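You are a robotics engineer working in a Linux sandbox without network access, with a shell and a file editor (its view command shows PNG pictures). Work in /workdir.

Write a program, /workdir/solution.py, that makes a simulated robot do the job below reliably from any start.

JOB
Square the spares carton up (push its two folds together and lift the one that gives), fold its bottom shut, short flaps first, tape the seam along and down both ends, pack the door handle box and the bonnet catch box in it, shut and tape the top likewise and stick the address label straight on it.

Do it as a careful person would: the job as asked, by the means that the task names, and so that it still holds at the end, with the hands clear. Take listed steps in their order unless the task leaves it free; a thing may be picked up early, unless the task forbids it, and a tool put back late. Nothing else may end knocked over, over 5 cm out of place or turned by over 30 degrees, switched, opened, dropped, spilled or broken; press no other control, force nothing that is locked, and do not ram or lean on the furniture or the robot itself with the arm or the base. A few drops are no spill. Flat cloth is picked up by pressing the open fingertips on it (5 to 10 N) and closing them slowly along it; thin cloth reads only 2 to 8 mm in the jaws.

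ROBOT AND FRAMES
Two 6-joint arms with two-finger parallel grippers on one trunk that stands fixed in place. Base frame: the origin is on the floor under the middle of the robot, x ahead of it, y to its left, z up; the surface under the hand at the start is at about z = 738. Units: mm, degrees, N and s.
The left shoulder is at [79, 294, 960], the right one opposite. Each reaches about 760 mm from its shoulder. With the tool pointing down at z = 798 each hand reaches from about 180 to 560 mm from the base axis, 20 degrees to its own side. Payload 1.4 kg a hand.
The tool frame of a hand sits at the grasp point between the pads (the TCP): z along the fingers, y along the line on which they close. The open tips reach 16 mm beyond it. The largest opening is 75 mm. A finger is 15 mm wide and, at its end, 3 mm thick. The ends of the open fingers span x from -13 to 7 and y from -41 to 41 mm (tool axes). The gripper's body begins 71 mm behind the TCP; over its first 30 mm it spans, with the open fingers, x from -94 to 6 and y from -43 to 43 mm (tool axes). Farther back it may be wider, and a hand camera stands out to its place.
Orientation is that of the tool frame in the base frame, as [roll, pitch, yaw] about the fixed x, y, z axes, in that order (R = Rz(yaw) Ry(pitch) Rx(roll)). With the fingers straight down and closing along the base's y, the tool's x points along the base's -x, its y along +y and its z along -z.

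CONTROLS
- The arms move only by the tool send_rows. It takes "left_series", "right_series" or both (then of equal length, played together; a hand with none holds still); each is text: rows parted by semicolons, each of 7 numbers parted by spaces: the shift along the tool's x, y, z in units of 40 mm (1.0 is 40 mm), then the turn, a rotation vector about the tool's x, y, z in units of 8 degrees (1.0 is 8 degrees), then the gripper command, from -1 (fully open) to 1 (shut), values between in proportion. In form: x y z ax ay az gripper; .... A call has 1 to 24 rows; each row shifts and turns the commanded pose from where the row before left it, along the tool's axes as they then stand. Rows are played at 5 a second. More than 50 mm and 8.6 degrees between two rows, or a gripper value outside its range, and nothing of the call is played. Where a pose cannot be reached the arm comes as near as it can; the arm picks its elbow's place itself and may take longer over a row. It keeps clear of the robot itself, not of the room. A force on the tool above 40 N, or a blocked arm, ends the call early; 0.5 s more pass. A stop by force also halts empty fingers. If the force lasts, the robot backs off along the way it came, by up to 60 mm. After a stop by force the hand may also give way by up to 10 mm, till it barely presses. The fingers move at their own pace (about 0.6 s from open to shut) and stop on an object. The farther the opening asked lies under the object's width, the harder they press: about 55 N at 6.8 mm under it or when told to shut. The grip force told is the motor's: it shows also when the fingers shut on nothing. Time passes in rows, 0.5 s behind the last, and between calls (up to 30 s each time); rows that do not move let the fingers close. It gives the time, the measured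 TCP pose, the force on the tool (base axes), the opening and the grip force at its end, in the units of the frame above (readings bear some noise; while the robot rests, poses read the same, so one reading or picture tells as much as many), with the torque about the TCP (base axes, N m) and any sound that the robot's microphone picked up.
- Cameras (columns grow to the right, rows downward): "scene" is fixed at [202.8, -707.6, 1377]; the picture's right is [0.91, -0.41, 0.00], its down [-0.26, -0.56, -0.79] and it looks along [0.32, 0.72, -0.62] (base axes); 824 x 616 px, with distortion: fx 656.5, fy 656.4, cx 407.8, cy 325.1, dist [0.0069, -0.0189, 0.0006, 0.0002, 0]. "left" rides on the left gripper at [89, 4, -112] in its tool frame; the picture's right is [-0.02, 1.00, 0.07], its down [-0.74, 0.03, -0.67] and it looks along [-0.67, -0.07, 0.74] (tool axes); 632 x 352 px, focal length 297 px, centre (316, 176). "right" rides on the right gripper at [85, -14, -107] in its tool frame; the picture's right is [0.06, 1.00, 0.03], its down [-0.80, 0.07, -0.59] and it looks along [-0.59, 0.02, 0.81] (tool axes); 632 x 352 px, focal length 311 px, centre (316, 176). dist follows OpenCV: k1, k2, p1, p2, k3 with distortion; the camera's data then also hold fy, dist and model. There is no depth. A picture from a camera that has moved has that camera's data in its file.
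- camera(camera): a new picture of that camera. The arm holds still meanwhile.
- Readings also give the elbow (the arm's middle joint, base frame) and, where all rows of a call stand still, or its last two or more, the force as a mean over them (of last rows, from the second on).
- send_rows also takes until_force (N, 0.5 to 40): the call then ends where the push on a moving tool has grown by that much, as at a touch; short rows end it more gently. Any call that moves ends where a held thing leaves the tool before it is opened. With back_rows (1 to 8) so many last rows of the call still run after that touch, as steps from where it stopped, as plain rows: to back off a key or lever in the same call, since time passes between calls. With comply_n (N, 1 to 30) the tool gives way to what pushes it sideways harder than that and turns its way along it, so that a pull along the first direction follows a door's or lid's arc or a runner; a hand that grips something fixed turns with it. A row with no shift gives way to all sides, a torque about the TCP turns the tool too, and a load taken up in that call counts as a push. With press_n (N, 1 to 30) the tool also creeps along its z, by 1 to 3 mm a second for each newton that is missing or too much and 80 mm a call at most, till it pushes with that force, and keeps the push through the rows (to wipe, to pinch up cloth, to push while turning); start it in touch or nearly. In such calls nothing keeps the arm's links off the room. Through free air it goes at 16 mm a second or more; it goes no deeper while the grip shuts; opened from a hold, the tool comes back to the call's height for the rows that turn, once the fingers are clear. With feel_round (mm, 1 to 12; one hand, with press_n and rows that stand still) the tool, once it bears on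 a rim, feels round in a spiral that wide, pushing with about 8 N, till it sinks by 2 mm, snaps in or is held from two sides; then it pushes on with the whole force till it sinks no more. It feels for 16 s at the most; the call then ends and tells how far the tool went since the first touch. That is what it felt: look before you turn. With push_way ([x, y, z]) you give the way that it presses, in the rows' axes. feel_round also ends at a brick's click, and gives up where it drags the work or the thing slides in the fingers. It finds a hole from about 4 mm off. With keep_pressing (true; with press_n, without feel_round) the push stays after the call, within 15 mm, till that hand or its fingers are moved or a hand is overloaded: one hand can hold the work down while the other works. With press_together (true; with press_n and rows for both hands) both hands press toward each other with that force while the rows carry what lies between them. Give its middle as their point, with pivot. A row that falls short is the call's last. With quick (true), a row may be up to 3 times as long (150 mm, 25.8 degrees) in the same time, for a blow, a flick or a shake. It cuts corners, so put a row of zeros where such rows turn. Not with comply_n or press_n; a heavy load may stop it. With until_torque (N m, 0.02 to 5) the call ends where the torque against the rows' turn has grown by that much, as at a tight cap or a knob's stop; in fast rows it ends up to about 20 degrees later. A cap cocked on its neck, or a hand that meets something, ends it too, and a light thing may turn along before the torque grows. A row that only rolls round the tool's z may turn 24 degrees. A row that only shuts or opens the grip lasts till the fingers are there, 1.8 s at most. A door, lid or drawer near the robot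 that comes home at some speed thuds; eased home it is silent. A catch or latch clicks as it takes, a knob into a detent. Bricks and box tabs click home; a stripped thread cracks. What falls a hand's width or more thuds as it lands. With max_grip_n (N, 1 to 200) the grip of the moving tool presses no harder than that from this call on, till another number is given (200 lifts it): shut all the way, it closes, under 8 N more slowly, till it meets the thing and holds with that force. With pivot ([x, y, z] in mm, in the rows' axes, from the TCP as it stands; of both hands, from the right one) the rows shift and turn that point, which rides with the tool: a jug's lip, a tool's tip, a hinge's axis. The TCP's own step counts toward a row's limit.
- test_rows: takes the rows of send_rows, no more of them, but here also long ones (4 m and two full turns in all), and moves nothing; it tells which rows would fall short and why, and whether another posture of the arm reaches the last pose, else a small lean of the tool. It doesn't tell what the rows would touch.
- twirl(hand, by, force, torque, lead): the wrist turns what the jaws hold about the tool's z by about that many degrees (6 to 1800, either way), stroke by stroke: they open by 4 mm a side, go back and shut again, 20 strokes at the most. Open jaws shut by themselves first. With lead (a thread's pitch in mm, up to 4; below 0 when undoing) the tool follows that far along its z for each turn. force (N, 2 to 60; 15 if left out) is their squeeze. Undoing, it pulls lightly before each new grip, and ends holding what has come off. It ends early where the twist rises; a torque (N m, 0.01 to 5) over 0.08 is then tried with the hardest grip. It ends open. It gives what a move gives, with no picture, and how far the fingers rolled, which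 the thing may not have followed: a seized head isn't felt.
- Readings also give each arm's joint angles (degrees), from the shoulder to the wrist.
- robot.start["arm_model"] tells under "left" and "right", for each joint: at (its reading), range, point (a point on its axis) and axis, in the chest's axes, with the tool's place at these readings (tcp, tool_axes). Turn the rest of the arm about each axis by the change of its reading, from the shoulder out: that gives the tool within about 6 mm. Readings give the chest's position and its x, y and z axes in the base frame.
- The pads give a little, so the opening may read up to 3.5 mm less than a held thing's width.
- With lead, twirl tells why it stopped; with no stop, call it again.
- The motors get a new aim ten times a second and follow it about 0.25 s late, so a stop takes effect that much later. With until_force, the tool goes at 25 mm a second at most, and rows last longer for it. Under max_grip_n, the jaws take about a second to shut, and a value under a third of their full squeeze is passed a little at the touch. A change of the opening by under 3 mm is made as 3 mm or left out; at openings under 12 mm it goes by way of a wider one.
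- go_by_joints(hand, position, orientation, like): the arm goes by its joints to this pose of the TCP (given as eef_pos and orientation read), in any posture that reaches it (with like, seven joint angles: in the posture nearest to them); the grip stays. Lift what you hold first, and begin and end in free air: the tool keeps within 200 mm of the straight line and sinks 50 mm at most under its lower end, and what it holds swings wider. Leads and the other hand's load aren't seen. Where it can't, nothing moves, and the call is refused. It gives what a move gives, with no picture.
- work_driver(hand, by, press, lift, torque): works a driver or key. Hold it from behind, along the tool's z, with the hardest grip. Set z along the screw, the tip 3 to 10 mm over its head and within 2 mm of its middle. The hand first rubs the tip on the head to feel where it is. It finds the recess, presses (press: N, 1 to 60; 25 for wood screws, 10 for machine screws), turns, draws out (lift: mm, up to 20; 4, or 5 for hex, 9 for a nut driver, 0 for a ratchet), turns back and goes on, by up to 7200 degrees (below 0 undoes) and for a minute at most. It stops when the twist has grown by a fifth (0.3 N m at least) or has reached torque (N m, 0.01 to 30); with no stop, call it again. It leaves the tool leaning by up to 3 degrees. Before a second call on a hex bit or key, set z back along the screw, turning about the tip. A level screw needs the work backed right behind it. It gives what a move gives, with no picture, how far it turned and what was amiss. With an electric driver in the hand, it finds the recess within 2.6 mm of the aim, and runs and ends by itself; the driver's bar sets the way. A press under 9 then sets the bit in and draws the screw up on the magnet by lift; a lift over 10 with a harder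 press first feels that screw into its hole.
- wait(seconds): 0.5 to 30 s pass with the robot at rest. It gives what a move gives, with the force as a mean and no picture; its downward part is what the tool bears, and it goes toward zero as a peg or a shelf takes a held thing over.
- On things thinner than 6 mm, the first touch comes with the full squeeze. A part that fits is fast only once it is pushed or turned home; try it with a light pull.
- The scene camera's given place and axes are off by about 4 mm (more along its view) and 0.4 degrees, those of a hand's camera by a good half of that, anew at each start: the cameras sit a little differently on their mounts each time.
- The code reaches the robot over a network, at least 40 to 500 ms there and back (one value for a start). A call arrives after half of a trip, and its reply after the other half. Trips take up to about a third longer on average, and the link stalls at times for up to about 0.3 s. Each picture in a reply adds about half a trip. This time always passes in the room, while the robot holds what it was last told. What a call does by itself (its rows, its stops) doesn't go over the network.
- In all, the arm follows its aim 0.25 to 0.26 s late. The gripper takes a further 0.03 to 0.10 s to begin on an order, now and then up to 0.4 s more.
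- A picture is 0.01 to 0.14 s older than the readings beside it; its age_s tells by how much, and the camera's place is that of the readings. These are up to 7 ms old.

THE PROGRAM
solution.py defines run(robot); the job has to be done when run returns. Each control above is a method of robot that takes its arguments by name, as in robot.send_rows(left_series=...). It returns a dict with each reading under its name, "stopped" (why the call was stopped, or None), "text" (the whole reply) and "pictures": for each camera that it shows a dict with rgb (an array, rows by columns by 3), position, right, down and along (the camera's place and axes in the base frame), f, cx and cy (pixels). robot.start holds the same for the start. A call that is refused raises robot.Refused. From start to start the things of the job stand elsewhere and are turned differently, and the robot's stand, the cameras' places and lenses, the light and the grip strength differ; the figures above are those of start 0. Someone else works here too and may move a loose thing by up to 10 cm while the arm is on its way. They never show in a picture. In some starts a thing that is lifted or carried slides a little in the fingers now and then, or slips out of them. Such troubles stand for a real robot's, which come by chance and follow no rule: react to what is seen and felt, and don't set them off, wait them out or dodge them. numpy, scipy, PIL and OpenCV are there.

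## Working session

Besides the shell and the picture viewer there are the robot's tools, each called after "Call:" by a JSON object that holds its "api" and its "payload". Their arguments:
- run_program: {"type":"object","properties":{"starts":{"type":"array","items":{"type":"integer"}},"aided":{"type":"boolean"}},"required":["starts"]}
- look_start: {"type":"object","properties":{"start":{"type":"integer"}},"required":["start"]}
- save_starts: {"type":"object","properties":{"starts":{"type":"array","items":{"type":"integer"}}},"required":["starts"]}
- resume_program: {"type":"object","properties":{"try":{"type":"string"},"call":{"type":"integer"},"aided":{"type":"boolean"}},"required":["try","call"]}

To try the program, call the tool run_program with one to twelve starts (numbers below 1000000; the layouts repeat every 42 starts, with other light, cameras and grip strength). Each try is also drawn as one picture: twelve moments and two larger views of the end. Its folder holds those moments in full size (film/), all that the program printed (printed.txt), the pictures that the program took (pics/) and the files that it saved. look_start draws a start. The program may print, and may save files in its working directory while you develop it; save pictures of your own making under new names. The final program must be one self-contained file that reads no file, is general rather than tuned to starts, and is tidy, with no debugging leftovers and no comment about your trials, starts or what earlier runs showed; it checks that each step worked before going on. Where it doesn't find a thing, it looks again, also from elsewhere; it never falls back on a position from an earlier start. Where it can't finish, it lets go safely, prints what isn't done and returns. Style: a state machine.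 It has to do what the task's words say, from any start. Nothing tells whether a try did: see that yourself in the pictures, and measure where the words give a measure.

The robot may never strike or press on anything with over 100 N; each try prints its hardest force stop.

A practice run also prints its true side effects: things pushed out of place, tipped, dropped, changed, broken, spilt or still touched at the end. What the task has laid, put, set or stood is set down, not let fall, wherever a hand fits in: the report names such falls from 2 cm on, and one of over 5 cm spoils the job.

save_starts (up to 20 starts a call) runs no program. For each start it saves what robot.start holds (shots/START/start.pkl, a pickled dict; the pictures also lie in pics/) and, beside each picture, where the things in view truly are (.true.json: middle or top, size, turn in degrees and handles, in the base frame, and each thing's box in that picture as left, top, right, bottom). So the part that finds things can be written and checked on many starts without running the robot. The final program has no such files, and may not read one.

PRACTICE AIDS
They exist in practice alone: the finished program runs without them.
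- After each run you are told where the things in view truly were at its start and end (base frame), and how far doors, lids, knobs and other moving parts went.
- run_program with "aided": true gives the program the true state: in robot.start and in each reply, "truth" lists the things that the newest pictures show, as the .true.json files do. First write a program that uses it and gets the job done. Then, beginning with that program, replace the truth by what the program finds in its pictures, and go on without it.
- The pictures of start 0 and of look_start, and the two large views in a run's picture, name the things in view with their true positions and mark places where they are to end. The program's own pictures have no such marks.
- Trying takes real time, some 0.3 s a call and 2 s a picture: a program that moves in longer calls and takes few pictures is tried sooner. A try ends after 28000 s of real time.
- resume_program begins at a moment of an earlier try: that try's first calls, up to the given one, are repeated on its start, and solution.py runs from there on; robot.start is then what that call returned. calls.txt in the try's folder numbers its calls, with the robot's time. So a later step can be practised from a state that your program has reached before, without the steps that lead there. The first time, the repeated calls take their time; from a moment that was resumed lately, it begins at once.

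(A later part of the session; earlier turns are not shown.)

View /workdir/v/scenes0.png

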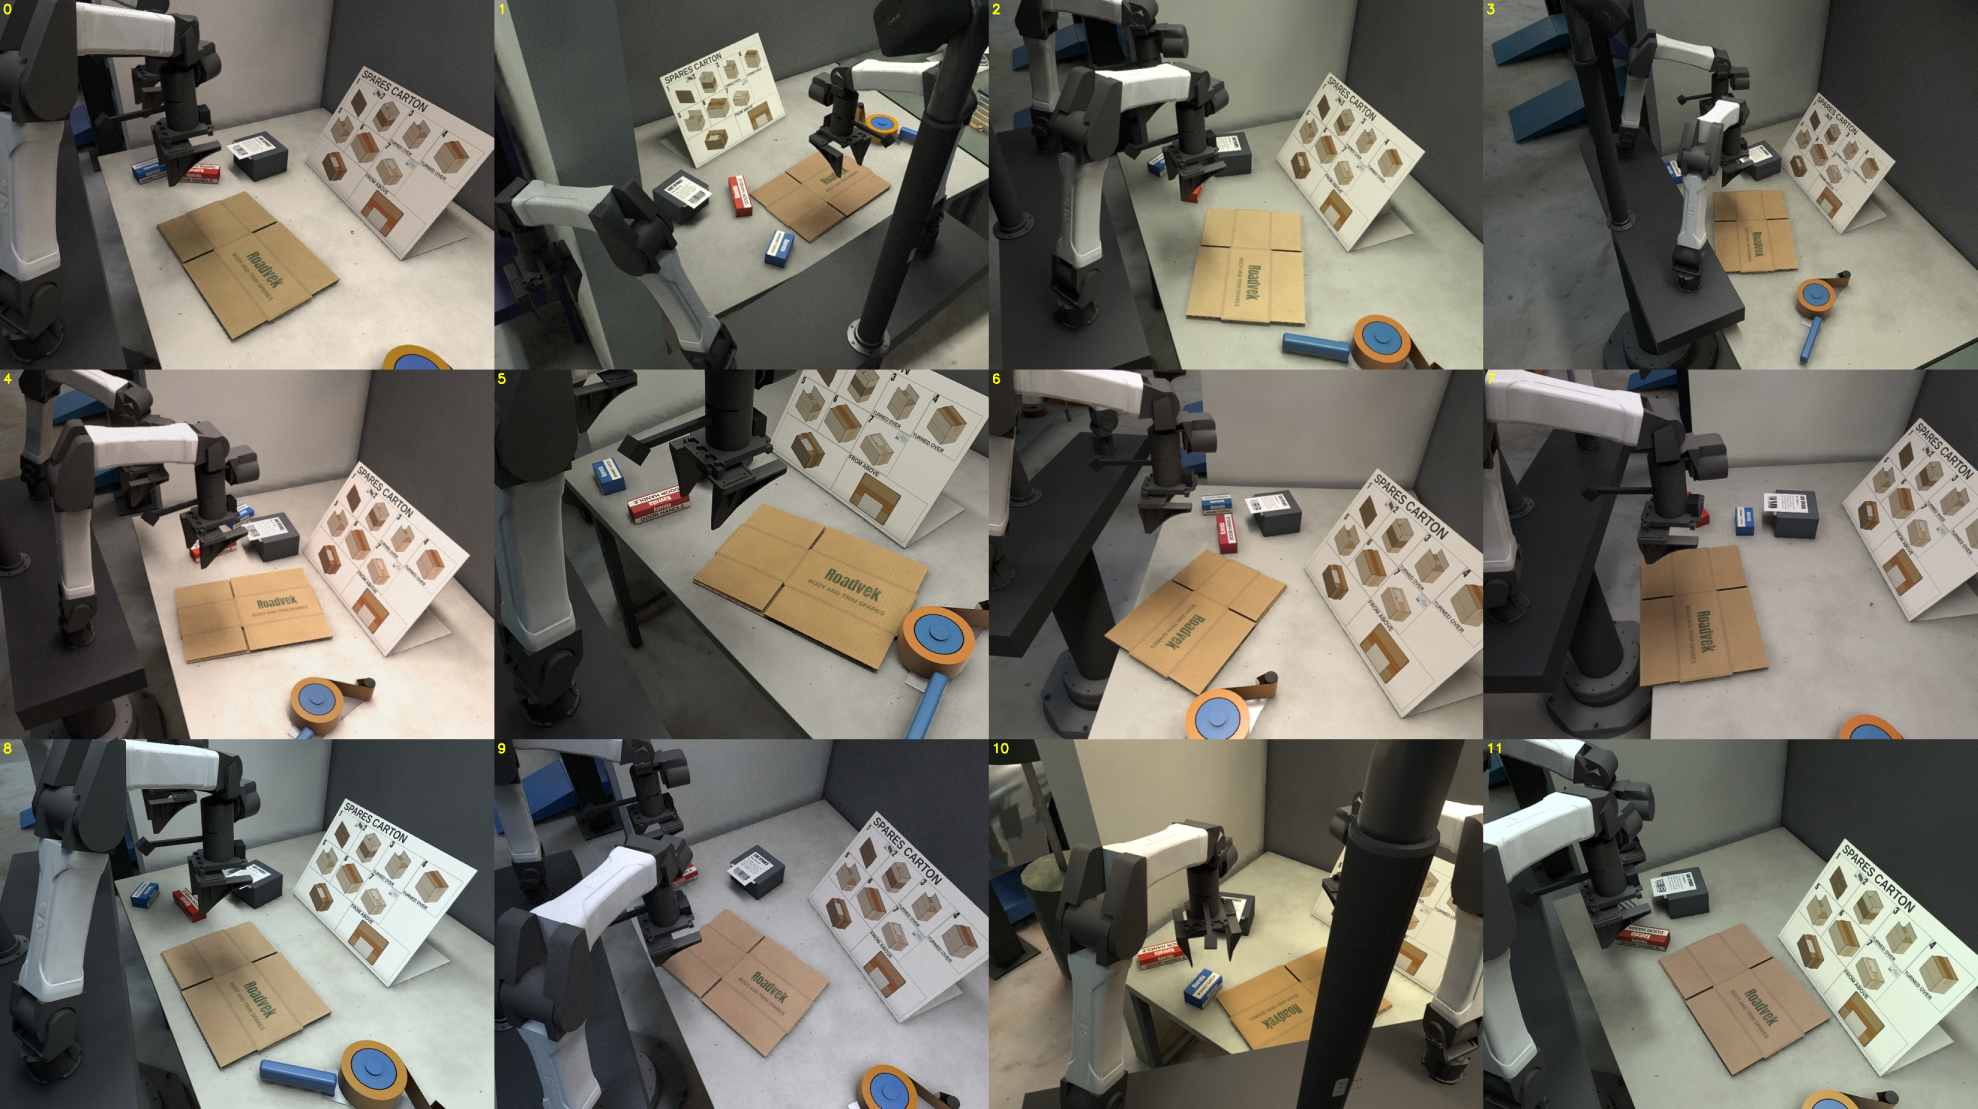

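View /workdir/v/scenes1.png

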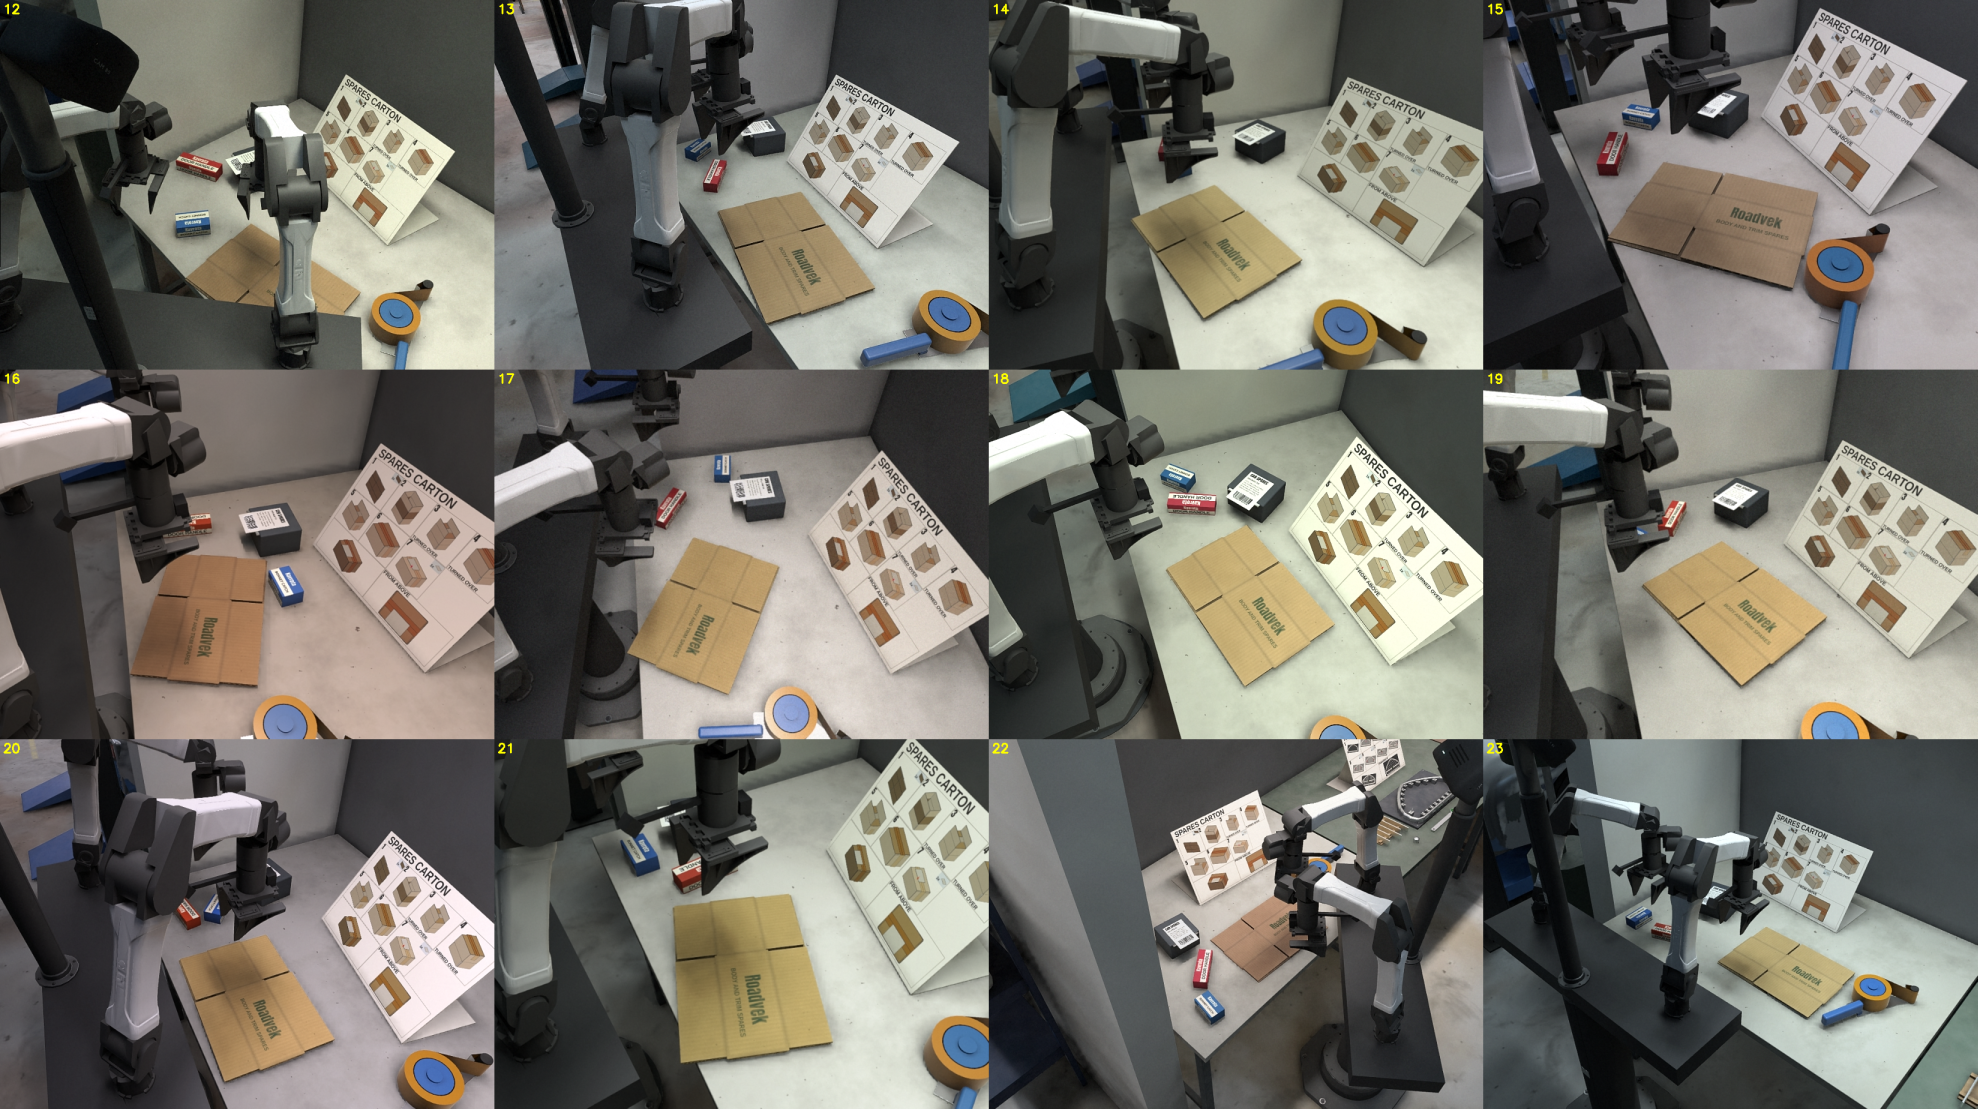

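View /workdir/v/scenes2.png

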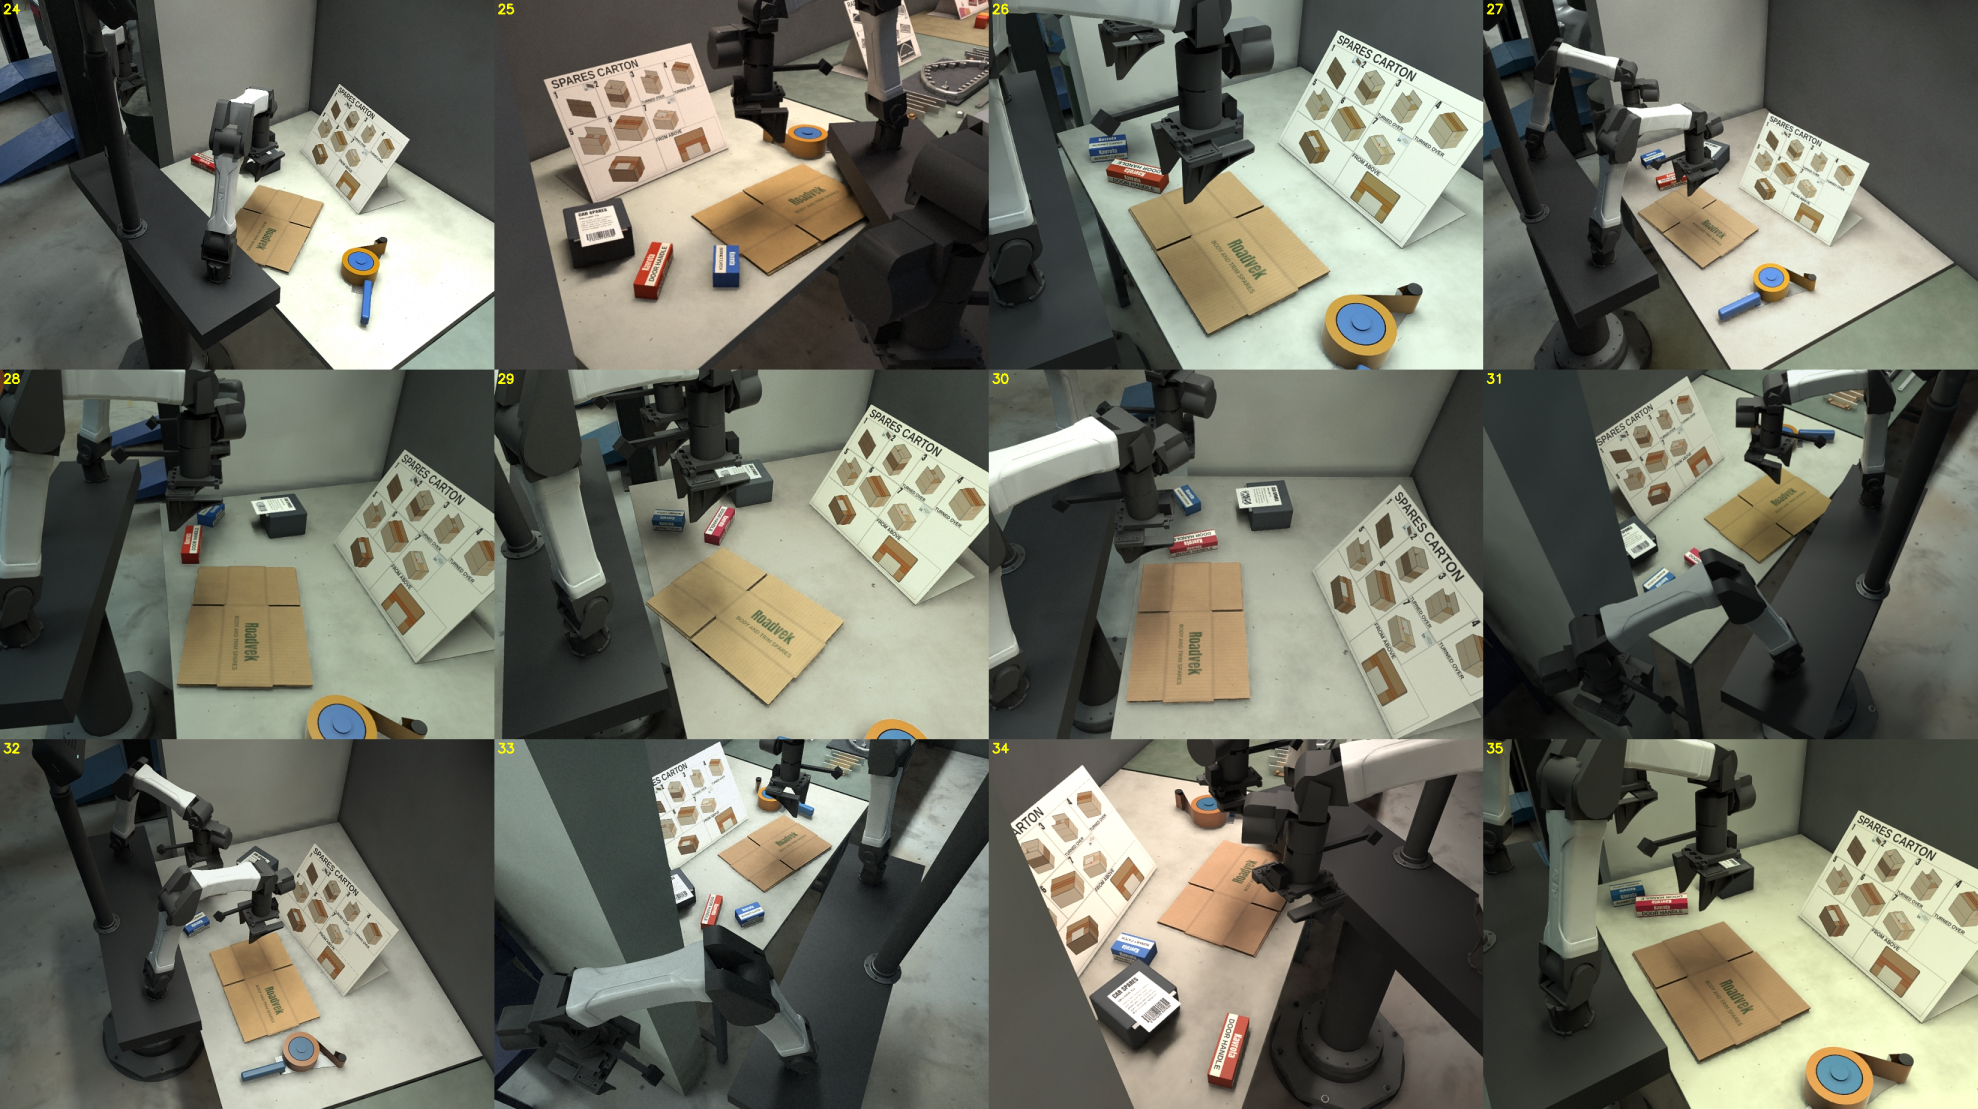

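View /workdir/v/scenes3.png

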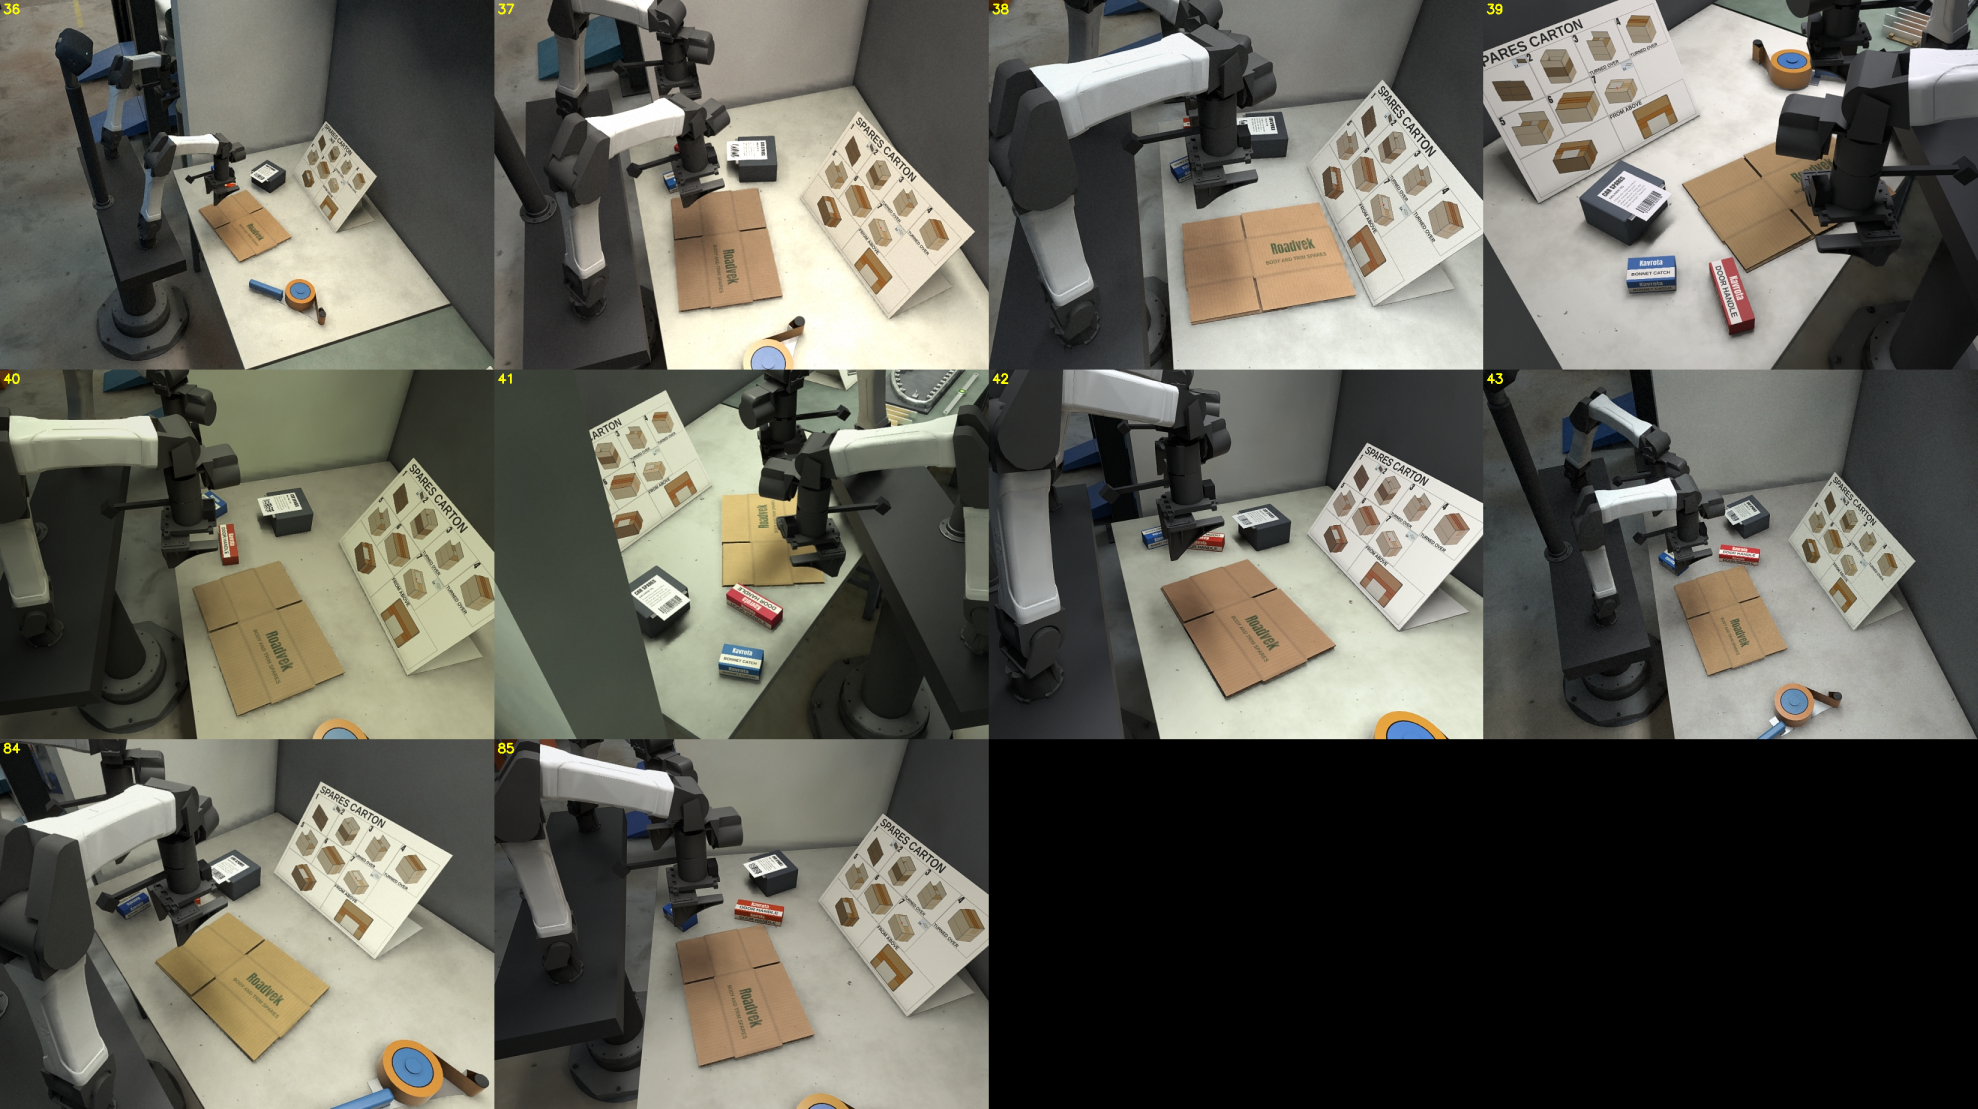

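```bash
cd /workdir && python3 - <<'E'
import json
for s in [4,10,33]:
    T={}
    for c in ['scene','right','left']:
        for t in json.load(open(f'shots/{s}/pics/000_{c}.true.json'))['things']: T[t['name']]=t
    for n,t in T.items():
        if not n.startswith('spares'): print(t)
E
```

```text
{'name': 'door handle box', 'centre': [471.0, -19.0, 752.0], 'size': [131.0, 45.0, 36.0], 'yaw': -176.0, 'tilt': 0, 'foot_top_z': [733.0, 770.0], 'box': [233, 190, 285, 287]}
{'name': 'bonnet catch box', 'centre': [599.0, 89.0, 753.0], 'size': [86.0, 52.0, 38.0], 'yaw': -165.0, 'tilt': 0, 'foot_top_z': [733.0, 772.0], 'box': [317, 266, 366, 320]}
{'name': 'address label', 'centre': [611.0, -66.0, 809.0], 'size': [76.0, 114.0, 0.0], 'yaw': -96.0, 'tilt': 0, 'foot_top_z': [808.0, 809.0], 'box': [234, 322, 265, 352]}
{'name': 'blue tape gun', 'centre': [438.0, -623.0, 762.0], 'size': [307.0, 125.0, 58.0], 'yaw': 24.0, 'tilt': 0, 'foot_top_z': [733.0, 791.0], 'handles': [[360.0, -676.0, 762.0]]}
{'name': 'label feeder', 'centre': [637.0, -68.0, 771.0], 'size': [120.0, 118.0, 75.0], 'yaw': -96.0, 'tilt': 0, 'foot_top_z': [733.0, 808.0], 'box': [234, 292, 283, 352]}
{'name': 'door handle box', 'centre': [561.0, 186.0, 766.0], 'size': [137.0, 47.0, 38.0], 'yaw': 98.0, 'tilt': 0, 'foot_top_z': [747.0, 785.0], 'box': [361, 210, 476, 264]}
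{'name': 'bonnet catch box', 'centre': [414.0, 97.0, 767.0], 'size': [90.0, 55.0, 40.0], 'yaw': -43.0, 'tilt': 0, 'foot_top_z': [747.0, 787.0], 'box': [301, 82, 405, 188]}
{'name': 'address label', 'centre': [650.0, -15.0, 822.0], 'size': [76.0, 114.0, 0.0], 'yaw': -113.0, 'tilt': 0, 'foot_top_z': [821.0, 823.0], 'box': [239, 280, 304, 338]}
{'name': 'leaflet', 'centre': [522.0, -457.0, 879.0], 'size': [420.0, 193.0, 265.0], 'yaw': -153.0, 'tilt': 0, 'foot_top_z': [747.0, 1012.0], 'box': [0, 189, 110, 352]}
{'name': 'blue tape gun', 'centre': [124.0, -514.0, 776.0], 'size': [307.0, 125.0, 58.0], 'yaw': -16.0, 'tilt': 0, 'foot_top_z': [747.0, 805.0], 'handles': [[30.0, -504.0, 776.0]]}
{'name': 'door handle box', 'centre': [466.0, -35.0, 756.0], 'size': [123.0, 43.0, 34.0], 'yaw': 105.0, 'tilt': 0, 'foot_top_z': [739.0, 773.0]}
{'name': 'bonnet catch box', 'centre': [356.0, -81.0, 757.0], 'size': [80.0, 49.0, 36.0], 'yaw': -127.0, 'tilt': 0, 'foot_top_z': [739.0, 775.0]}
{'name': 'address label', 'centre': [592.0, -21.0, 814.0], 'size': [76.0, 114.0, 0.0], 'yaw': -120.0, 'tilt': 0, 'foot_top_z': [813.0, 815.0]}
{'name': 'leaflet', 'centre': [728.0, -367.0, 872.0], 'size': [420.0, 193.0, 265.0], 'yaw': -104.0, 'tilt': 0, 'foot_top_z': [739.0, 1004.0]}
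{'name': 'blue tape gun', 'centre': [507.0, -679.0, 768.0], 'size': [307.0, 125.0, 58.0], 'yaw': -11.0, 'tilt': 0, 'foot_top_z': [739.0, 797.0], 'handles': [[412.0, -678.0, 768.0]]}
```

```bash
cd /workdir && python3 - <<'E'
import pickle,numpy as np
from scipy.spatial.transform import Rotation as Ro
np.set_printoptions(precision=2,suppress=True,linewidth=150)
def zero(m,q):
    T=np.eye(4); out=[]
    for a,p,ax,qq in zip(m['at'],m['point'],m['axis'],q):
        ax=np.array(ax);p=np.array(p)
        out.append((T[:3,:3]@p+T[:3,3],T[:3,:3]@ax))
        if not ax.any(): continue
        R=Ro.from_rotvec(ax/np.linalg.norm(ax)*np.radians(qq-a)).as_matrix()
        S=np.eye(4);S[:3,:3]=R;S[:3,3]=p-R@p
        T=T@S
    return out,T[:3,:3]@m['tcp']+T[:3,3],T[:3,:3]@np.array(m['tool_axes']).T
for s in [0,1,2]:
  st=pickle.load(open(f'shots/{s}/start.pkl','rb'))
  for h in ['left','right']:
    o,t,R=zero(st['arm_model'][h],[0,0,0,90,90,90,0])
    print(h,[x[0].round(1).tolist() for x in o],t)
    if s==0: print([x[1].round(2).tolist() for x in o],R.round(3).tolist())
for s in range(42):
  st=pickle.load(open(f'shots/{s}/start.pkl','rb'))
  P=st['pictures']
  if s%3==0: print(s,st['left_eef_pos'],st['right_eef_pos'],[(P[c]['rgb'].shape[:2],P[c]['f']) for c in P],P['scene'].get('model'),P['scene'].get('dist'))
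E
```

```text
left [[60.0, 300.0, -40.9], [80.0, 300.0, 0.0], [80.0, 300.0, 0.0], [80.0, 299.9, 264.0], [325.0, 299.9, 324.0], [364.5, 300.0, 250.1], [325.0, 300.0, 214.7]] [281.02 299.95  83.73]
[[0.0, 0.0, -1.0], [0.0, 1.0, 0.0], [0.0, 0.0, 0.0], [0.0, 1.0, 0.0], [0.0, 1.0, 0.0], [1.0, -0.0, 0.0], [-0.0, 0.0, 1.0]] [[-1.0, 0.0, 0.0], [-0.0, 1.0, -0.0], [-0.0, -0.0, -1.0]]
right [[60.0, -300.0, -40.9], [80.0, -299.9, -0.0], [80.0, -299.9, -0.0], [80.0, -299.9, 264.0], [325.1, -300.0, 324.0], [364.5, -300.0, 250.0], [325.0, -300.0, 214.7]] [ 280.97 -299.96   83.66]
[[0.0, 0.0, 1.0], [-0.0, 1.0, 0.0], [0.0, 0.0, 0.0], [-0.0, 1.0, 0.0], [-0.0, 1.0, 0.0], [-1.0, -0.0, 0.0], [-0.0, -0.0, -1.0]] [[-1.0, -0.0, -0.0], [-0.0, 1.0, -0.0], [0.0, -0.0, -1.0]]
left [[60.0, 300.0, -40.9], [80.0, 300.0, 0.0], [80.0, 300.0, 0.0], [80.0, 300.0, 264.0], [325.0, 300.0, 324.0], [364.5, 300.0, 249.9], [325.0, 300.0, 214.7]] [280.97 299.95  83.69]
right [[60.0, -300.0, -40.9], [80.0, -299.9, 0.0], [80.0, -299.9, 0.0], [80.0, -300.0, 264.0], [325.0, -300.0, 324.0], [364.5, -300.0, 250.0], [325.0, -300.0, 214.7]] [ 280.94 -299.99   83.7 ]
left [[60.0, 300.0, -40.9], [80.0, 299.9, 0.0], [80.0, 299.9, 0.0], [80.0, 300.0, 264.0], [325.0, 299.9, 324.0], [364.5, 300.0, 250.1], [325.0, 300.0, 214.7]] [280.97 299.97  83.66]
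right [[60.0, -300.0, -40.9], [80.0, -300.0, 0.0], [80.0, -300.0, 0.0], [80.0, -299.9, 264.0], [325.0, -300.0, 324.0], [364.5, -299.9, 249.9], [325.1, -300.0, 214.7]] [ 280.98 -300.03   83.74]
0 [337.8, 204.3, 951.4] [321.1, -86.8, 952.9] [((616, 824), 656.5), ((352, 632), 310.7), ((352, 632), 297.3)] radial [ 0.01 -0.02  0.    0.    0.  ]
3 [333.8, 210.4, 952.1] [270.3, -33.8, 952.0] [((616, 824), 819.4), ((352, 632), 351.1), ((352, 632), 349.6)] radial [ 0.03 -0.01  0.   -0.    0.  ]
6 [219.7, 494.1, 1010.7] [356.6, -169.3, 951.7] [((616, 824), 658.3), ((352, 632), 288.7), ((352, 632), 311.0)] radial [0.03 0.01 0.   0.   0.  ]
9 [339.2, 265.4, 956.8] [269.6, -41.8, 957.1] [((616, 824), 643.2), ((352, 632), 360.9), ((352, 632), 326.6)] radial [ 0.03  0.01  0.   -0.    0.  ]
12 [322.2, 90.4, 957.5] [335.1, -208.8, 957.7] [((616, 824), 827.6), ((352, 632), 289.5), ((352, 632), 330.2)] radial [ 0.02 -0.01 -0.   -0.    0.  ]
15 [268.2, 47.4, 954.6] [302.4, -298.7, 1024.7] [((616, 824), 734.2), ((352, 632), 342.7), ((352, 632), 297.4)] radial [ 0.01 -0.01  0.   -0.    0.  ]
18 [282.4, 429.9, 947.4] [292.4, -160.7, 992.7] [((616, 824), 686.5), ((352, 632), 320.9), ((352, 632), 310.1)] radial [ 0.02  0.   -0.   -0.    0.  ]
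21 [317.9, 104.1, 947.0] [364.4, -227.1, 973.4] [((616, 824), 800.7), ((352, 632), 352.3), ((352, 632), 331.5)] radial [-0.01  0.01  0.   -0.    0.  ]
24 [178.9, 517.5, 992.9] [323.2, -84.4, 952.0] [((616, 824), 819.4), ((352, 632), 291.4), ((352, 632), 358.6)] radial [ 0.03 -0.    0.   -0.    0.  ]
27 [321.3, 93.3, 951.3] [363.8, -240.1, 951.0] [((616, 824), 827.6), ((352, 632), 294.7), ((352, 632), 362.1)] radial [ 0.03  0.    0.   -0.    0.  ]
30 [285.8, 172.2, 1000.5] [264.6, -67.1, 1000.1] [((616, 824), 703.9), ((352, 632), 349.2), ((352, 632), 353.4)] radial [ 0.03 -0.    0.   -0.    0.  ]
33 [345.8, 489.8, 953.3] [331.6, -364.0, 990.2] [((616, 824), 594.7), ((352, 632), 327.5), ((352, 632), 325.3)] radial [ 0.04 -0.01 -0.   -0.    0.  ]
36 [363.9, 468.8, 953.7] [341.8, -251.4, 950.9] [((616, 824), 827.6), ((352, 632), 334.3), ((352, 632), 297.1)] radial [-0.02  0.01  0.    0.    0.  ]
39 [353.6, 177.4, 960.1] [303.6, -138.1, 1004.8] [((616, 824), 844.2), ((352, 632), 311.6), ((352, 632), 314.6)] radial [-0.04  0.01 -0.   -0.    0.  ]
```

```bash
cd /workdir && mkdir -p src exp && cat > src/kin.py <<'E'
import math

import cv2
import numpy as np
from scipy.optimize import least_squares
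from scipy.spatial.transform import Rotation

HANDS = ("left", "right")
X, Y, Z = np.eye(3)


# ---------------------------------------------------------------- geometry

def vec(*values):
    return np.array(values, float)


def unit(v):
    return np.asarray(v, float) / np.linalg.norm(v)


def rot(axis, degrees):
    """Rotation matrix about an axis."""
    x, y, z = unit(axis)
    k = np.array([[0, -z, y], [z, 0, -x], [-y, x, 0]])
    a = math.radians(degrees)
    return np.eye(3) + math.sin(a) * k + (1 - math.cos(a)) * (k @ k)


def from_rotvec(degrees):
    angle = np.linalg.norm(degrees)
    return rot(degrees, angle) if angle > 1e-9 else np.eye(3)


def to_rotvec(R):
    return Rotation.from_matrix(R).as_rotvec(degrees=True)


def pose(p=(0, 0, 0), R=None):
    T = np.eye(4)
    T[:3, 3] = p
    if R is not None:
        T[:3, :3] = R
    return T


def inv(T):
    return pose(-T[:3, :3].T @ T[:3, 3], T[:3, :3].T)


def apply(T, points):
    return np.asarray(points, float) @ T[:3, :3].T + T[:3, 3]


def axes(z, x):
    """The orientation with this z axis whose x axis is nearest to x."""
    z = unit(z)
    x = unit(np.asarray(x, float) - z * np.dot(x, z))
    return np.column_stack([x, np.cross(z, x), z])


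def shifted(T, shift):
    return pose(T[:3, 3] + shift, T[:3, :3])


def blend(A, B, t):
    turn = to_rotvec(A[:3, :3].T @ B[:3, :3])
    return pose(A[:3, 3] + t * (B[:3, 3] - A[:3, 3]), A[:3, :3] @ from_rotvec(t * turn))


def apart(A, B):
    """Distance (mm) and angle (degrees) between two poses."""
    return (np.linalg.norm(A[:3, 3] - B[:3, 3]),
            np.linalg.norm(to_rotvec(A[:3, :3].T @ B[:3, :3])))


def wrap(degrees, period=360):
    return (degrees + period / 2) % period - period / 2


def heading(v):
    return math.degrees(math.atan2(v[1], v[0]))


# ---------------------------------------------------------------- arm kinematics
# Joints, alike for both arms: base yaw, shoulder, elbow, wrist pitch, wrist yaw, roll.

BASE = {"left": vec(60, 300, 960), "right": vec(60, -300, 960)}
JOINT_AXES = (Z, Y, Y, Y, X, -Z)
JOINT_ZERO = vec(0, 0, 90, 90, 0, 0)
LINKS = (vec(20, 0, 0), vec(0, 0, 264), vec(245, 0, 60), vec(0, 0, -74), vec(0, 0, 0),
         vec(-44, 0, -166.3))
TOOL_DOWN = np.diag([-1.0, 1.0, -1.0])
JOINT_LOW = vec(-145, -88, 2, -88, -88, -118)
JOINT_HIGH = vec(145, 118, 175, 88, 88, 118)


def link_frames(hand, q):
    """The frame of each link at its joint, and last the tool's."""
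    p, R, frames = BASE[hand], np.eye(3), []
    for angle, axis, link in zip(q - JOINT_ZERO, JOINT_AXES, LINKS):
        R = R @ rot(axis, angle)
        frames.append(pose(p, R))
        p = p + R @ link
    return frames + [pose(p, R @ TOOL_DOWN)]


def joints_for(hand, T):
    """Elbow-up joint angles of a tool pose, and their least distance from a limit."""
    R = T[:3, :3] @ TOOL_DOWN
    wrist = T[:3, 3] - R @ LINKS[5] - BASE[hand]
    base = heading(wrist)
    R = rot(Z, -base) @ R
    side = math.asin(np.clip(-R[1, 2], -1, 1))
    pitch = math.atan2(R[0, 2], R[2, 2])
    roll = -math.atan2(R[1, 0], R[1, 1])
    out = math.hypot(wrist[0], wrist[1]) - 20 + 74 * math.sin(pitch)
    up = wrist[2] + 74 * math.cos(pitch)
    fore, span = math.hypot(245, 60), math.hypot(out, up)
    bend = math.acos(np.clip((span ** 2 - 264 ** 2 - fore ** 2) / (2 * 264 * fore), -1, 1))
    shoulder = math.degrees(math.atan2(out, up)
                            - math.atan2(fore * math.sin(bend), 264 + fore * math.cos(bend)))
    elbow = math.degrees(bend + math.atan2(60, 245))
    q = vec(base, shoulder, elbow, wrap(math.degrees(pitch) + 180 - shoulder - elbow),
            math.degrees(side), math.degrees(roll))
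    return q, min((q - JOINT_LOW).min(), (JOINT_HIGH - q).min(), 264 + fore - 3 - span)
E
cat > src/dev0.py <<'E'

import pickle, time
np.set_printoptions(precision=1, suppress=True, linewidth=170)
class Rig:
    def __init__(s, robot):
        s.robot = robot; s.r = robot.start
        s.cmd = {h: s.at(h) for h in HANDS}
        s.grip = {h: s.r[h+'_width'] for h in HANDS}
        s.log=[]
    def at(s, h):
        return pose(s.r[h+'_eef_pos'], Rotation.from_euler('xyz', s.r[h+'_orientation'], degrees=True).as_matrix())
    def play(s, paths, **kw):
        n = max(len(p) for p in paths.values())
        for i in range(0, n, 24):
            args = {}
            for h, p in paths.items():
                rows = []
                for k in range(i, min(n, i+24)):
                    T = p[min(k, len(p)-1)]
                    D = inv(s.cmd[h]) @ T
                    v = list(D[:3,3]/40) + list(to_rotvec(D[:3,:3])/8) + [float(np.clip(1-2*s.grip[h]/75,-1,1))]
                    rows.append(' '.join('%.5f' % x for x in v))
                    s.cmd[h] = T
                args[h+'_series'] = ';'.join(rows)
            s.r = s.robot.send_rows(**args, **kw)
            if s.r['stopped']:
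                print('STOP', s.r['stopped']); return False
        return True
    def move(s, step=30, turn=7, **kw):
        goals = {h: kw.pop(h) for h in HANDS if h in kw}
        n = max(1, max(int(np.ceil(max(apart(s.cmd[h], T)[0]/step, apart(s.cmd[h], T)[1]/turn))) for h, T in goals.items()))
        return s.play({h: [blend(s.cmd[h], T, (k+1)/n) for k in range(n)] for h, T in goals.items()}, **kw)
    def jump(s, h, T):
        s.r = s.robot.go_by_joints(hand=h, position=T[:3,3].tolist(), orientation=Rotation.from_matrix(T[:3,:3]).as_euler('xyz', degrees=True).tolist())
        s.cmd[h] = T
    def show(s, tag, hands=HANDS):
        for h in hands:
            A = s.at(h); C = s.cmd[h]
            print(tag, h[0], 't', s.r['clock'], A[:3,3], 'err', A[:3,3]-C[:3,3], 'dq', np.round(joints_for(h,A)[0]-joints_for(h,C)[0],2).tolist(), 'F', s.r[h+'_force'], 'w', s.r[h+'_width'])
    def pic(s, cam, name):
        r = s.robot.camera(camera=cam)
        s.log.append((name, cam, {k:v for k,v in r.items()}, {k:v for k,v in s.r.items() if k!='pictures'}))
        return r
    def save(s):
        pickle.dump(s.log, open('log.pkl','wb'))
E
python3 - <<'E'
exec(open('src/kin.py').read())
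import pickle
st=pickle.load(open('shots/0/start.pkl','rb'))
for h in HANDS:
    T=pose(st[h+'_eef_pos'], Rotation.from_euler('xyz', st[h+'_orientation'], degrees=True).as_matrix())
    print(joints_for(h,T), st[h+'_joint angles'])
for i in range(5):
    q=np.random.uniform([-60,0,40,-80,-80,-110],[60,60,100,80,80,110])
    print(np.abs(joints_for('left',link_frames('left',q)[-1])[0]-q).max())
E
cat > exp/e1.py <<'E'

def run(robot):
    g = Rig(robot)
    print([a for a in dir(robot) if not a.startswith('_')])
    print(robot.start.keys())
    for t in robot.start['truth']:
        if not t['name'].startswith('spares'): print(t)
    h='right'
    P=robot.start['pictures'][h]
    C=inv(g.at(h))@pose(P['position'],np.column_stack([P['right'],P['down'],P['along']]))
    def view(eye,target,up,name):
        # camera image up = -down
        z=unit(vec(*target)-eye); y=-unit(up-z*np.dot(up,z)); Rc=np.column_stack([np.cross(y,z),y,z])@rot(X,-10)
        T=pose(eye,Rc)@inv(C)
        print(name,T[:3,3],joints_for(h,T))
        g.move(right=T); g.show(name,[h]); return g.pic(h,name)
    g.move(left=pose([330,330,980],TOOL_DOWN), right=pose([330,-330,980],TOOL_DOWN))
    print(g.r['text']); print(g.r.keys(), g.r.get('pictures',{}).keys())
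    g.show('a')
    g.move(left=g.cmd['left'], right=g.cmd['right']); g.show('b')
    g.move(left=g.cmd['left'], right=g.cmd['right']); g.show('c')
    r=g.pic('scene','scene'); print(r.keys(), r['text'])
    for i,(p,yaw,pitch) in enumerate([([450,-560,950],-30,15),([480,-540,870],-50,15),([560,-480,850],-50,10),([400,-600,850],-50,10),([520,-540,830],-100,0),([540,-520,830],40,0),([480,-590,830],60,0)]):
        T=pose(p,rot(Z,yaw)@rot(Y,pitch)@TOOL_DOWN)
        print(joints_for(h,T))
        g.move(right=T); g.show('v',[h]); r=g.pic(h,'gun%d'%i)
        if i<3:
            for t in r['truth']:
                if not t['name'].startswith('spares'): print(t)
    g.move(right=pose([400,-400,980],TOOL_DOWN))
    for i,(p,yaw,pitch) in enumerate([([540,-170,1000],10,-40),([600,-80,960],10,-40),([620,-220,960],10,-40),([570,-170,860],10,-40)]):
        T=pose(p,rot(Z,yaw)@rot(Y,pitch)@TOOL_DOWN)
        print(joints_for(h,T))
        g.move(right=T); g.show('v',[h]); r=g.pic(h,'leaf%d'%i)
        if i<1:
            for t in r['truth']:
                if not t['name'].startswith('spares'): print(t)
    g.save()
E
cat src/kin.py src/dev0.py exp/e1.py > solution.py
```

```text
(array([-16.40539643,  14.18856291,  95.10638313,  70.71625234,
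        -0.31602928, -16.40562735]), np.float64(17.283747657023355)) [16.4, 14.1, 0.0, 95.2, 70.7, 89.6, 16.4]
(array([34.87866143, 22.55894386, 83.66340058, 74.02406481,  0.17112179,
       34.77829346]), np.float64(13.975935191052429)) [34.9, 22.6, 0.0, 83.7, 74.0, 89.8, 34.8]
2.842170943040401e-14
5.684341886080802e-14
7.105427357601002e-14
4.973799150320701e-14
4.263256414560601e-14
```

Call:
{"api": "run_program", "payload": {"starts": [15], "aided": true}}

```text
start 15: the program ran to its end; ended at 30 s after 27 calls; force stops 0; side effects: none; picture: runs/005_start15/film.png
truly, at the start (base frame, mm): spares carton middle [352.0, -223.0, 740.0], turned -49.0 degrees; door handle box middle [286.0, 11.0, 756.0], turned 59.0 degrees; spares carton inside top [318.0, -252.0, 817.0], turned -49.0 degrees; bonnet catch box middle [400.0, 125.0, 757.0], turned -49.0 degrees; address label middle [547.0, 11.0, 814.0], turned -60.0 degrees; spares carton left bottom flap middle [268.0, -256.0, 747.0], turned to 0.0 degrees (shut 90.0, open 0.0); spares carton front bottom flap middle [285.0, -281.0, 740.0], turned to 0.0 degrees (shut 90.0, open 0.0); spares carton left wall middle [332.0, -200.0, 747.0], turned to 2.0 degrees (shut 90.0, open 0.0); spares carton back bottom flap middle [383.0, -394.0, 749.0], turned to 0.0 degrees (shut 90.0, open 0.0); spares carton left top flap middle [396.0, -144.0, 747.0], turned to 0.0 degrees (shut 90.0, open 0.0); spares carton back wall middle [450.0, -336.0, 749.0], turned to 178.0 degrees (shut 90.0, open 0.0); spares carton right bottom flap middle [406.0, -414.0, 743.0], turned to -0.0 degrees (shut 90.0, open 0.0); spares carton front top flap middle [419.0, -164.0, 740.0], turned to 0.0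 degrees (shut 90.0, open 0.0); spares carton back top flap middle [517.0, -277.0, 749.0], turned to 0.0 degrees (shut 90.0, open 0.0); label feeder middle [570.0, 24.0, 776.0], turned -60.0 degrees; blue tape gun middle [474.0, -550.0, 768.0], turned 40.0 degrees
truly, at the end (base frame, mm): spares carton middle [352.0, -223.0, 740.0], turned -49.0 degrees; door handle box middle [286.0, 11.0, 756.0], turned 59.0 degrees; spares carton inside top [318.0, -252.0, 817.0], turned -49.0 degrees; bonnet catch box middle [400.0, 125.0, 757.0], turned -49.0 degrees; address label middle [547.0, 11.0, 814.0], turned -60.0 degrees; spares carton left top flap middle [396.0, -144.0, 747.0], turned to 0.0 degrees (shut 90.0, open 0.0); spares carton front top flap middle [419.0, -164.0, 740.0], turned to 0.0 degrees (shut 90.0, open 0.0); label feeder middle [570.0, 24.0, 776.0], turned -60.0 degrees; spares carton left wall middle [332.0, -200.0, 747.0], turned to 2.0 degrees (shut 90.0, open 0.0); spares carton left bottom flap middle [268.0, -256.0, 747.0], turned to 0.0 degrees (shut 90.0, open 0.0); spares carton back top flap middle [517.0, -277.0, 749.0], turned to 0.0 degrees (shut 90.0, open 0.0); spares carton front bottom flap middle [285.0, -281.0, 740.0], turned to 0.0 degrees (shut 90.0, open 0.0); spares carton back wall middle [450.0, -336.0, 749.0], turned to 178.0 degrees (shut 90.0, open 0.0); spares carton back bottom flap middle [383.0, -394.0, 749.0], turned to 0.0 degrees (shut 90.0, open 0.0); spares carton right bottom flap middle [406.0, -414.0, 743.0], turned to -0.0 degrees (shut 90.0, open 0.0); leaflet middle [769.0, -221.0, 871.0], turned -93.0 degrees
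truly, parts that move: spares carton left bottom flap turns from 90 (shut) to 0 (open) degrees: 0 at the start, 0 to 0 on the way, 0 at the end; spares carton front bottom flap turns from 90 (shut) to 0 (open) degrees: 0 at the start, 0 to 0 on the way, 0 at the end; spares carton left wall turns from 90 (shut) to 0 (open) degrees: 2 at the start, 2 to 2 on the way, 2 at the end; spares carton back bottom flap turns from 90 (shut) to 0 (open) degrees: 0 at the start, 0 to 0 on the way, 0 at the end; spares carton left top flap turns from 90 (shut) to 0 (open) degrees: 0 at the start, 0 to 0 on the way, 0 at the end; spares carton back wall turns from 90 (shut) to 0 (open) degrees: 178 at the start, 178 to 178 on the way, 178 at the end; spares carton right bottom flap turns from 90 (shut) to 0 (open) degrees: -0 at the start, -0 to -0 on the way, -0 at the end; spares carton front top flap turns from 90 (shut) to 0 (open) degrees: 0 at the start, 0 to 0 on the way, 0 at the end
 gun', 'centre': [474.0, -550.0, 768.0], 'size': [307.0, 125.0, 58.0], 'yaw': 40.0, 'tilt': 0, 'foot_top_z': [739.0, 797.0], 'handles': [[414.0, -623.0, 768.0]]}
{'name': 'leaflet', 'centre': [769.0, -221.0, 871.0], 'size': [420.0, 193.0, 265.0], 'yaw': -93.0, 'tilt': 0, 'foot_top_z': [739.0, 1004.0]}
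(array([-42.6,  77.1,  13.8,  99.1,   1.3,   7.3]), -17.956867143472437)
v r t 11.0 [ 361.1 -483.9  866.3] err [-38.9 116.1  16.3] dq [9.3, -43.25, 73.61, -37.65, 2.8, -7.59] F [1.2, -0.9, 0.4] w 75.0
(array([-32.1,  77.9,  13.8,  88.4,  -0. ,  67.9]), -12.232509951307179)
v r t 13.3 [ 458.9 -392.2  858. ] err [-61.1 147.8  28. ] dq [12.62, -46.74, 79.49, -40.82, 2.19, -4.14] F [-0.9, 0.3, -0.8] w 75.0
(array([-20.5,  78.2,  13.8,  88. ,  -0. , -60.5]), -26.466287205889444)
v r t 18.3 [ 473.5 -367.2  860.2] err [-66.5 152.8  30.2] dq [16.54, -45.31, 75.78, -39.09, -0.12, -0.3] F [2.5, -1.1, 0.5] w 75.0
(array([-29.7,  63.7,  41.7,  74.7,  -0. , -89.7]), 12.209452069807355)
v r t 19.7 [ 436.5 -451.8  855.9] err [-43.5 138.2  25.9] dq [13.22, -37.49, 59.88, -30.71, 1.73, -3.16] F [0.2, -0.5, -0.7] w 75.0
(array([16. , 23.4, 78. , 38.7, -3.9,  4.6]), np.float64(49.26888593732622))
v r t 24.7 [ 347.8  -32.1 1009.7] err [-192.2  137.9    9.7] dq [33.88, -26.22, 32.22, -10.13, -16.23, 8.6] F [0.0, -0.4, 0.3] w 75.0
{'name': 'door handle box', 'centre': [286.0, 11.0, 756.0], 'size': [125.0, 43.0, 35.0], 'yaw': 59.0, 'tilt': 0, 'foot_top_z': [739.0, 773.0]}
{'name': 'bonnet catch box', 'centre': [400.0, 125.0, 757.0], 'size': [82.0, 50.0, 37.0], 'yaw': -49.0, 'tilt': 0, 'foot_top_z': [739.0, 775.0]}
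{'name': 'address label', 'centre': [547.0, 11.0, 814.0], 'size': [76.0, 114.0, 0.0], 'yaw': -60.0, 'tilt': 0, 'foot_top_z': [813.0, 814.0]}
{'name': 'label feeder', 'centre': [570.0, 24.0, 776.0], 'size': [120.0, 118.0, 75.0], 'yaw': -60.0, 'tilt': 0, 'foot_top_z': [739.0, 814.0]}
(array([23.9, 47.7, 48. , 45.1, -8.9, 10.7]), 19.82573075925177)
v r t 26.2 [383.3  72.4 974.1] err [-216.7  152.4   14.1] dq [31.53, -26.81, 42.57, -19.22, -14.86, 6.75] F [-1.2, -2.4, -0.1] w 75.0
(array([ 7.9, 41. , 59.8, 39.2,  1.4, -1.6]), 38.13481573248771)
v r t 27.9 [445.3 -54.1 984.4] err [-174.7  165.9   24.4] dq [28.14, -31.2, 43.3, -18.62, -11.77, 4.97] F [0.5, 0.2, 0.3] w 75.0
(array([15. , 35.9, 91.5, 12.7, -3.2,  3.8]), np.float64(75.33819660996704))
v r t 29.5 [398.3 -24.4 877.5] err [-171.7  145.6   17.5] dq [29.39, -21.02, 31.5, -16.18, -12.96, 5.21] F [0.9, 0.0, -0.7] w 75.0
```

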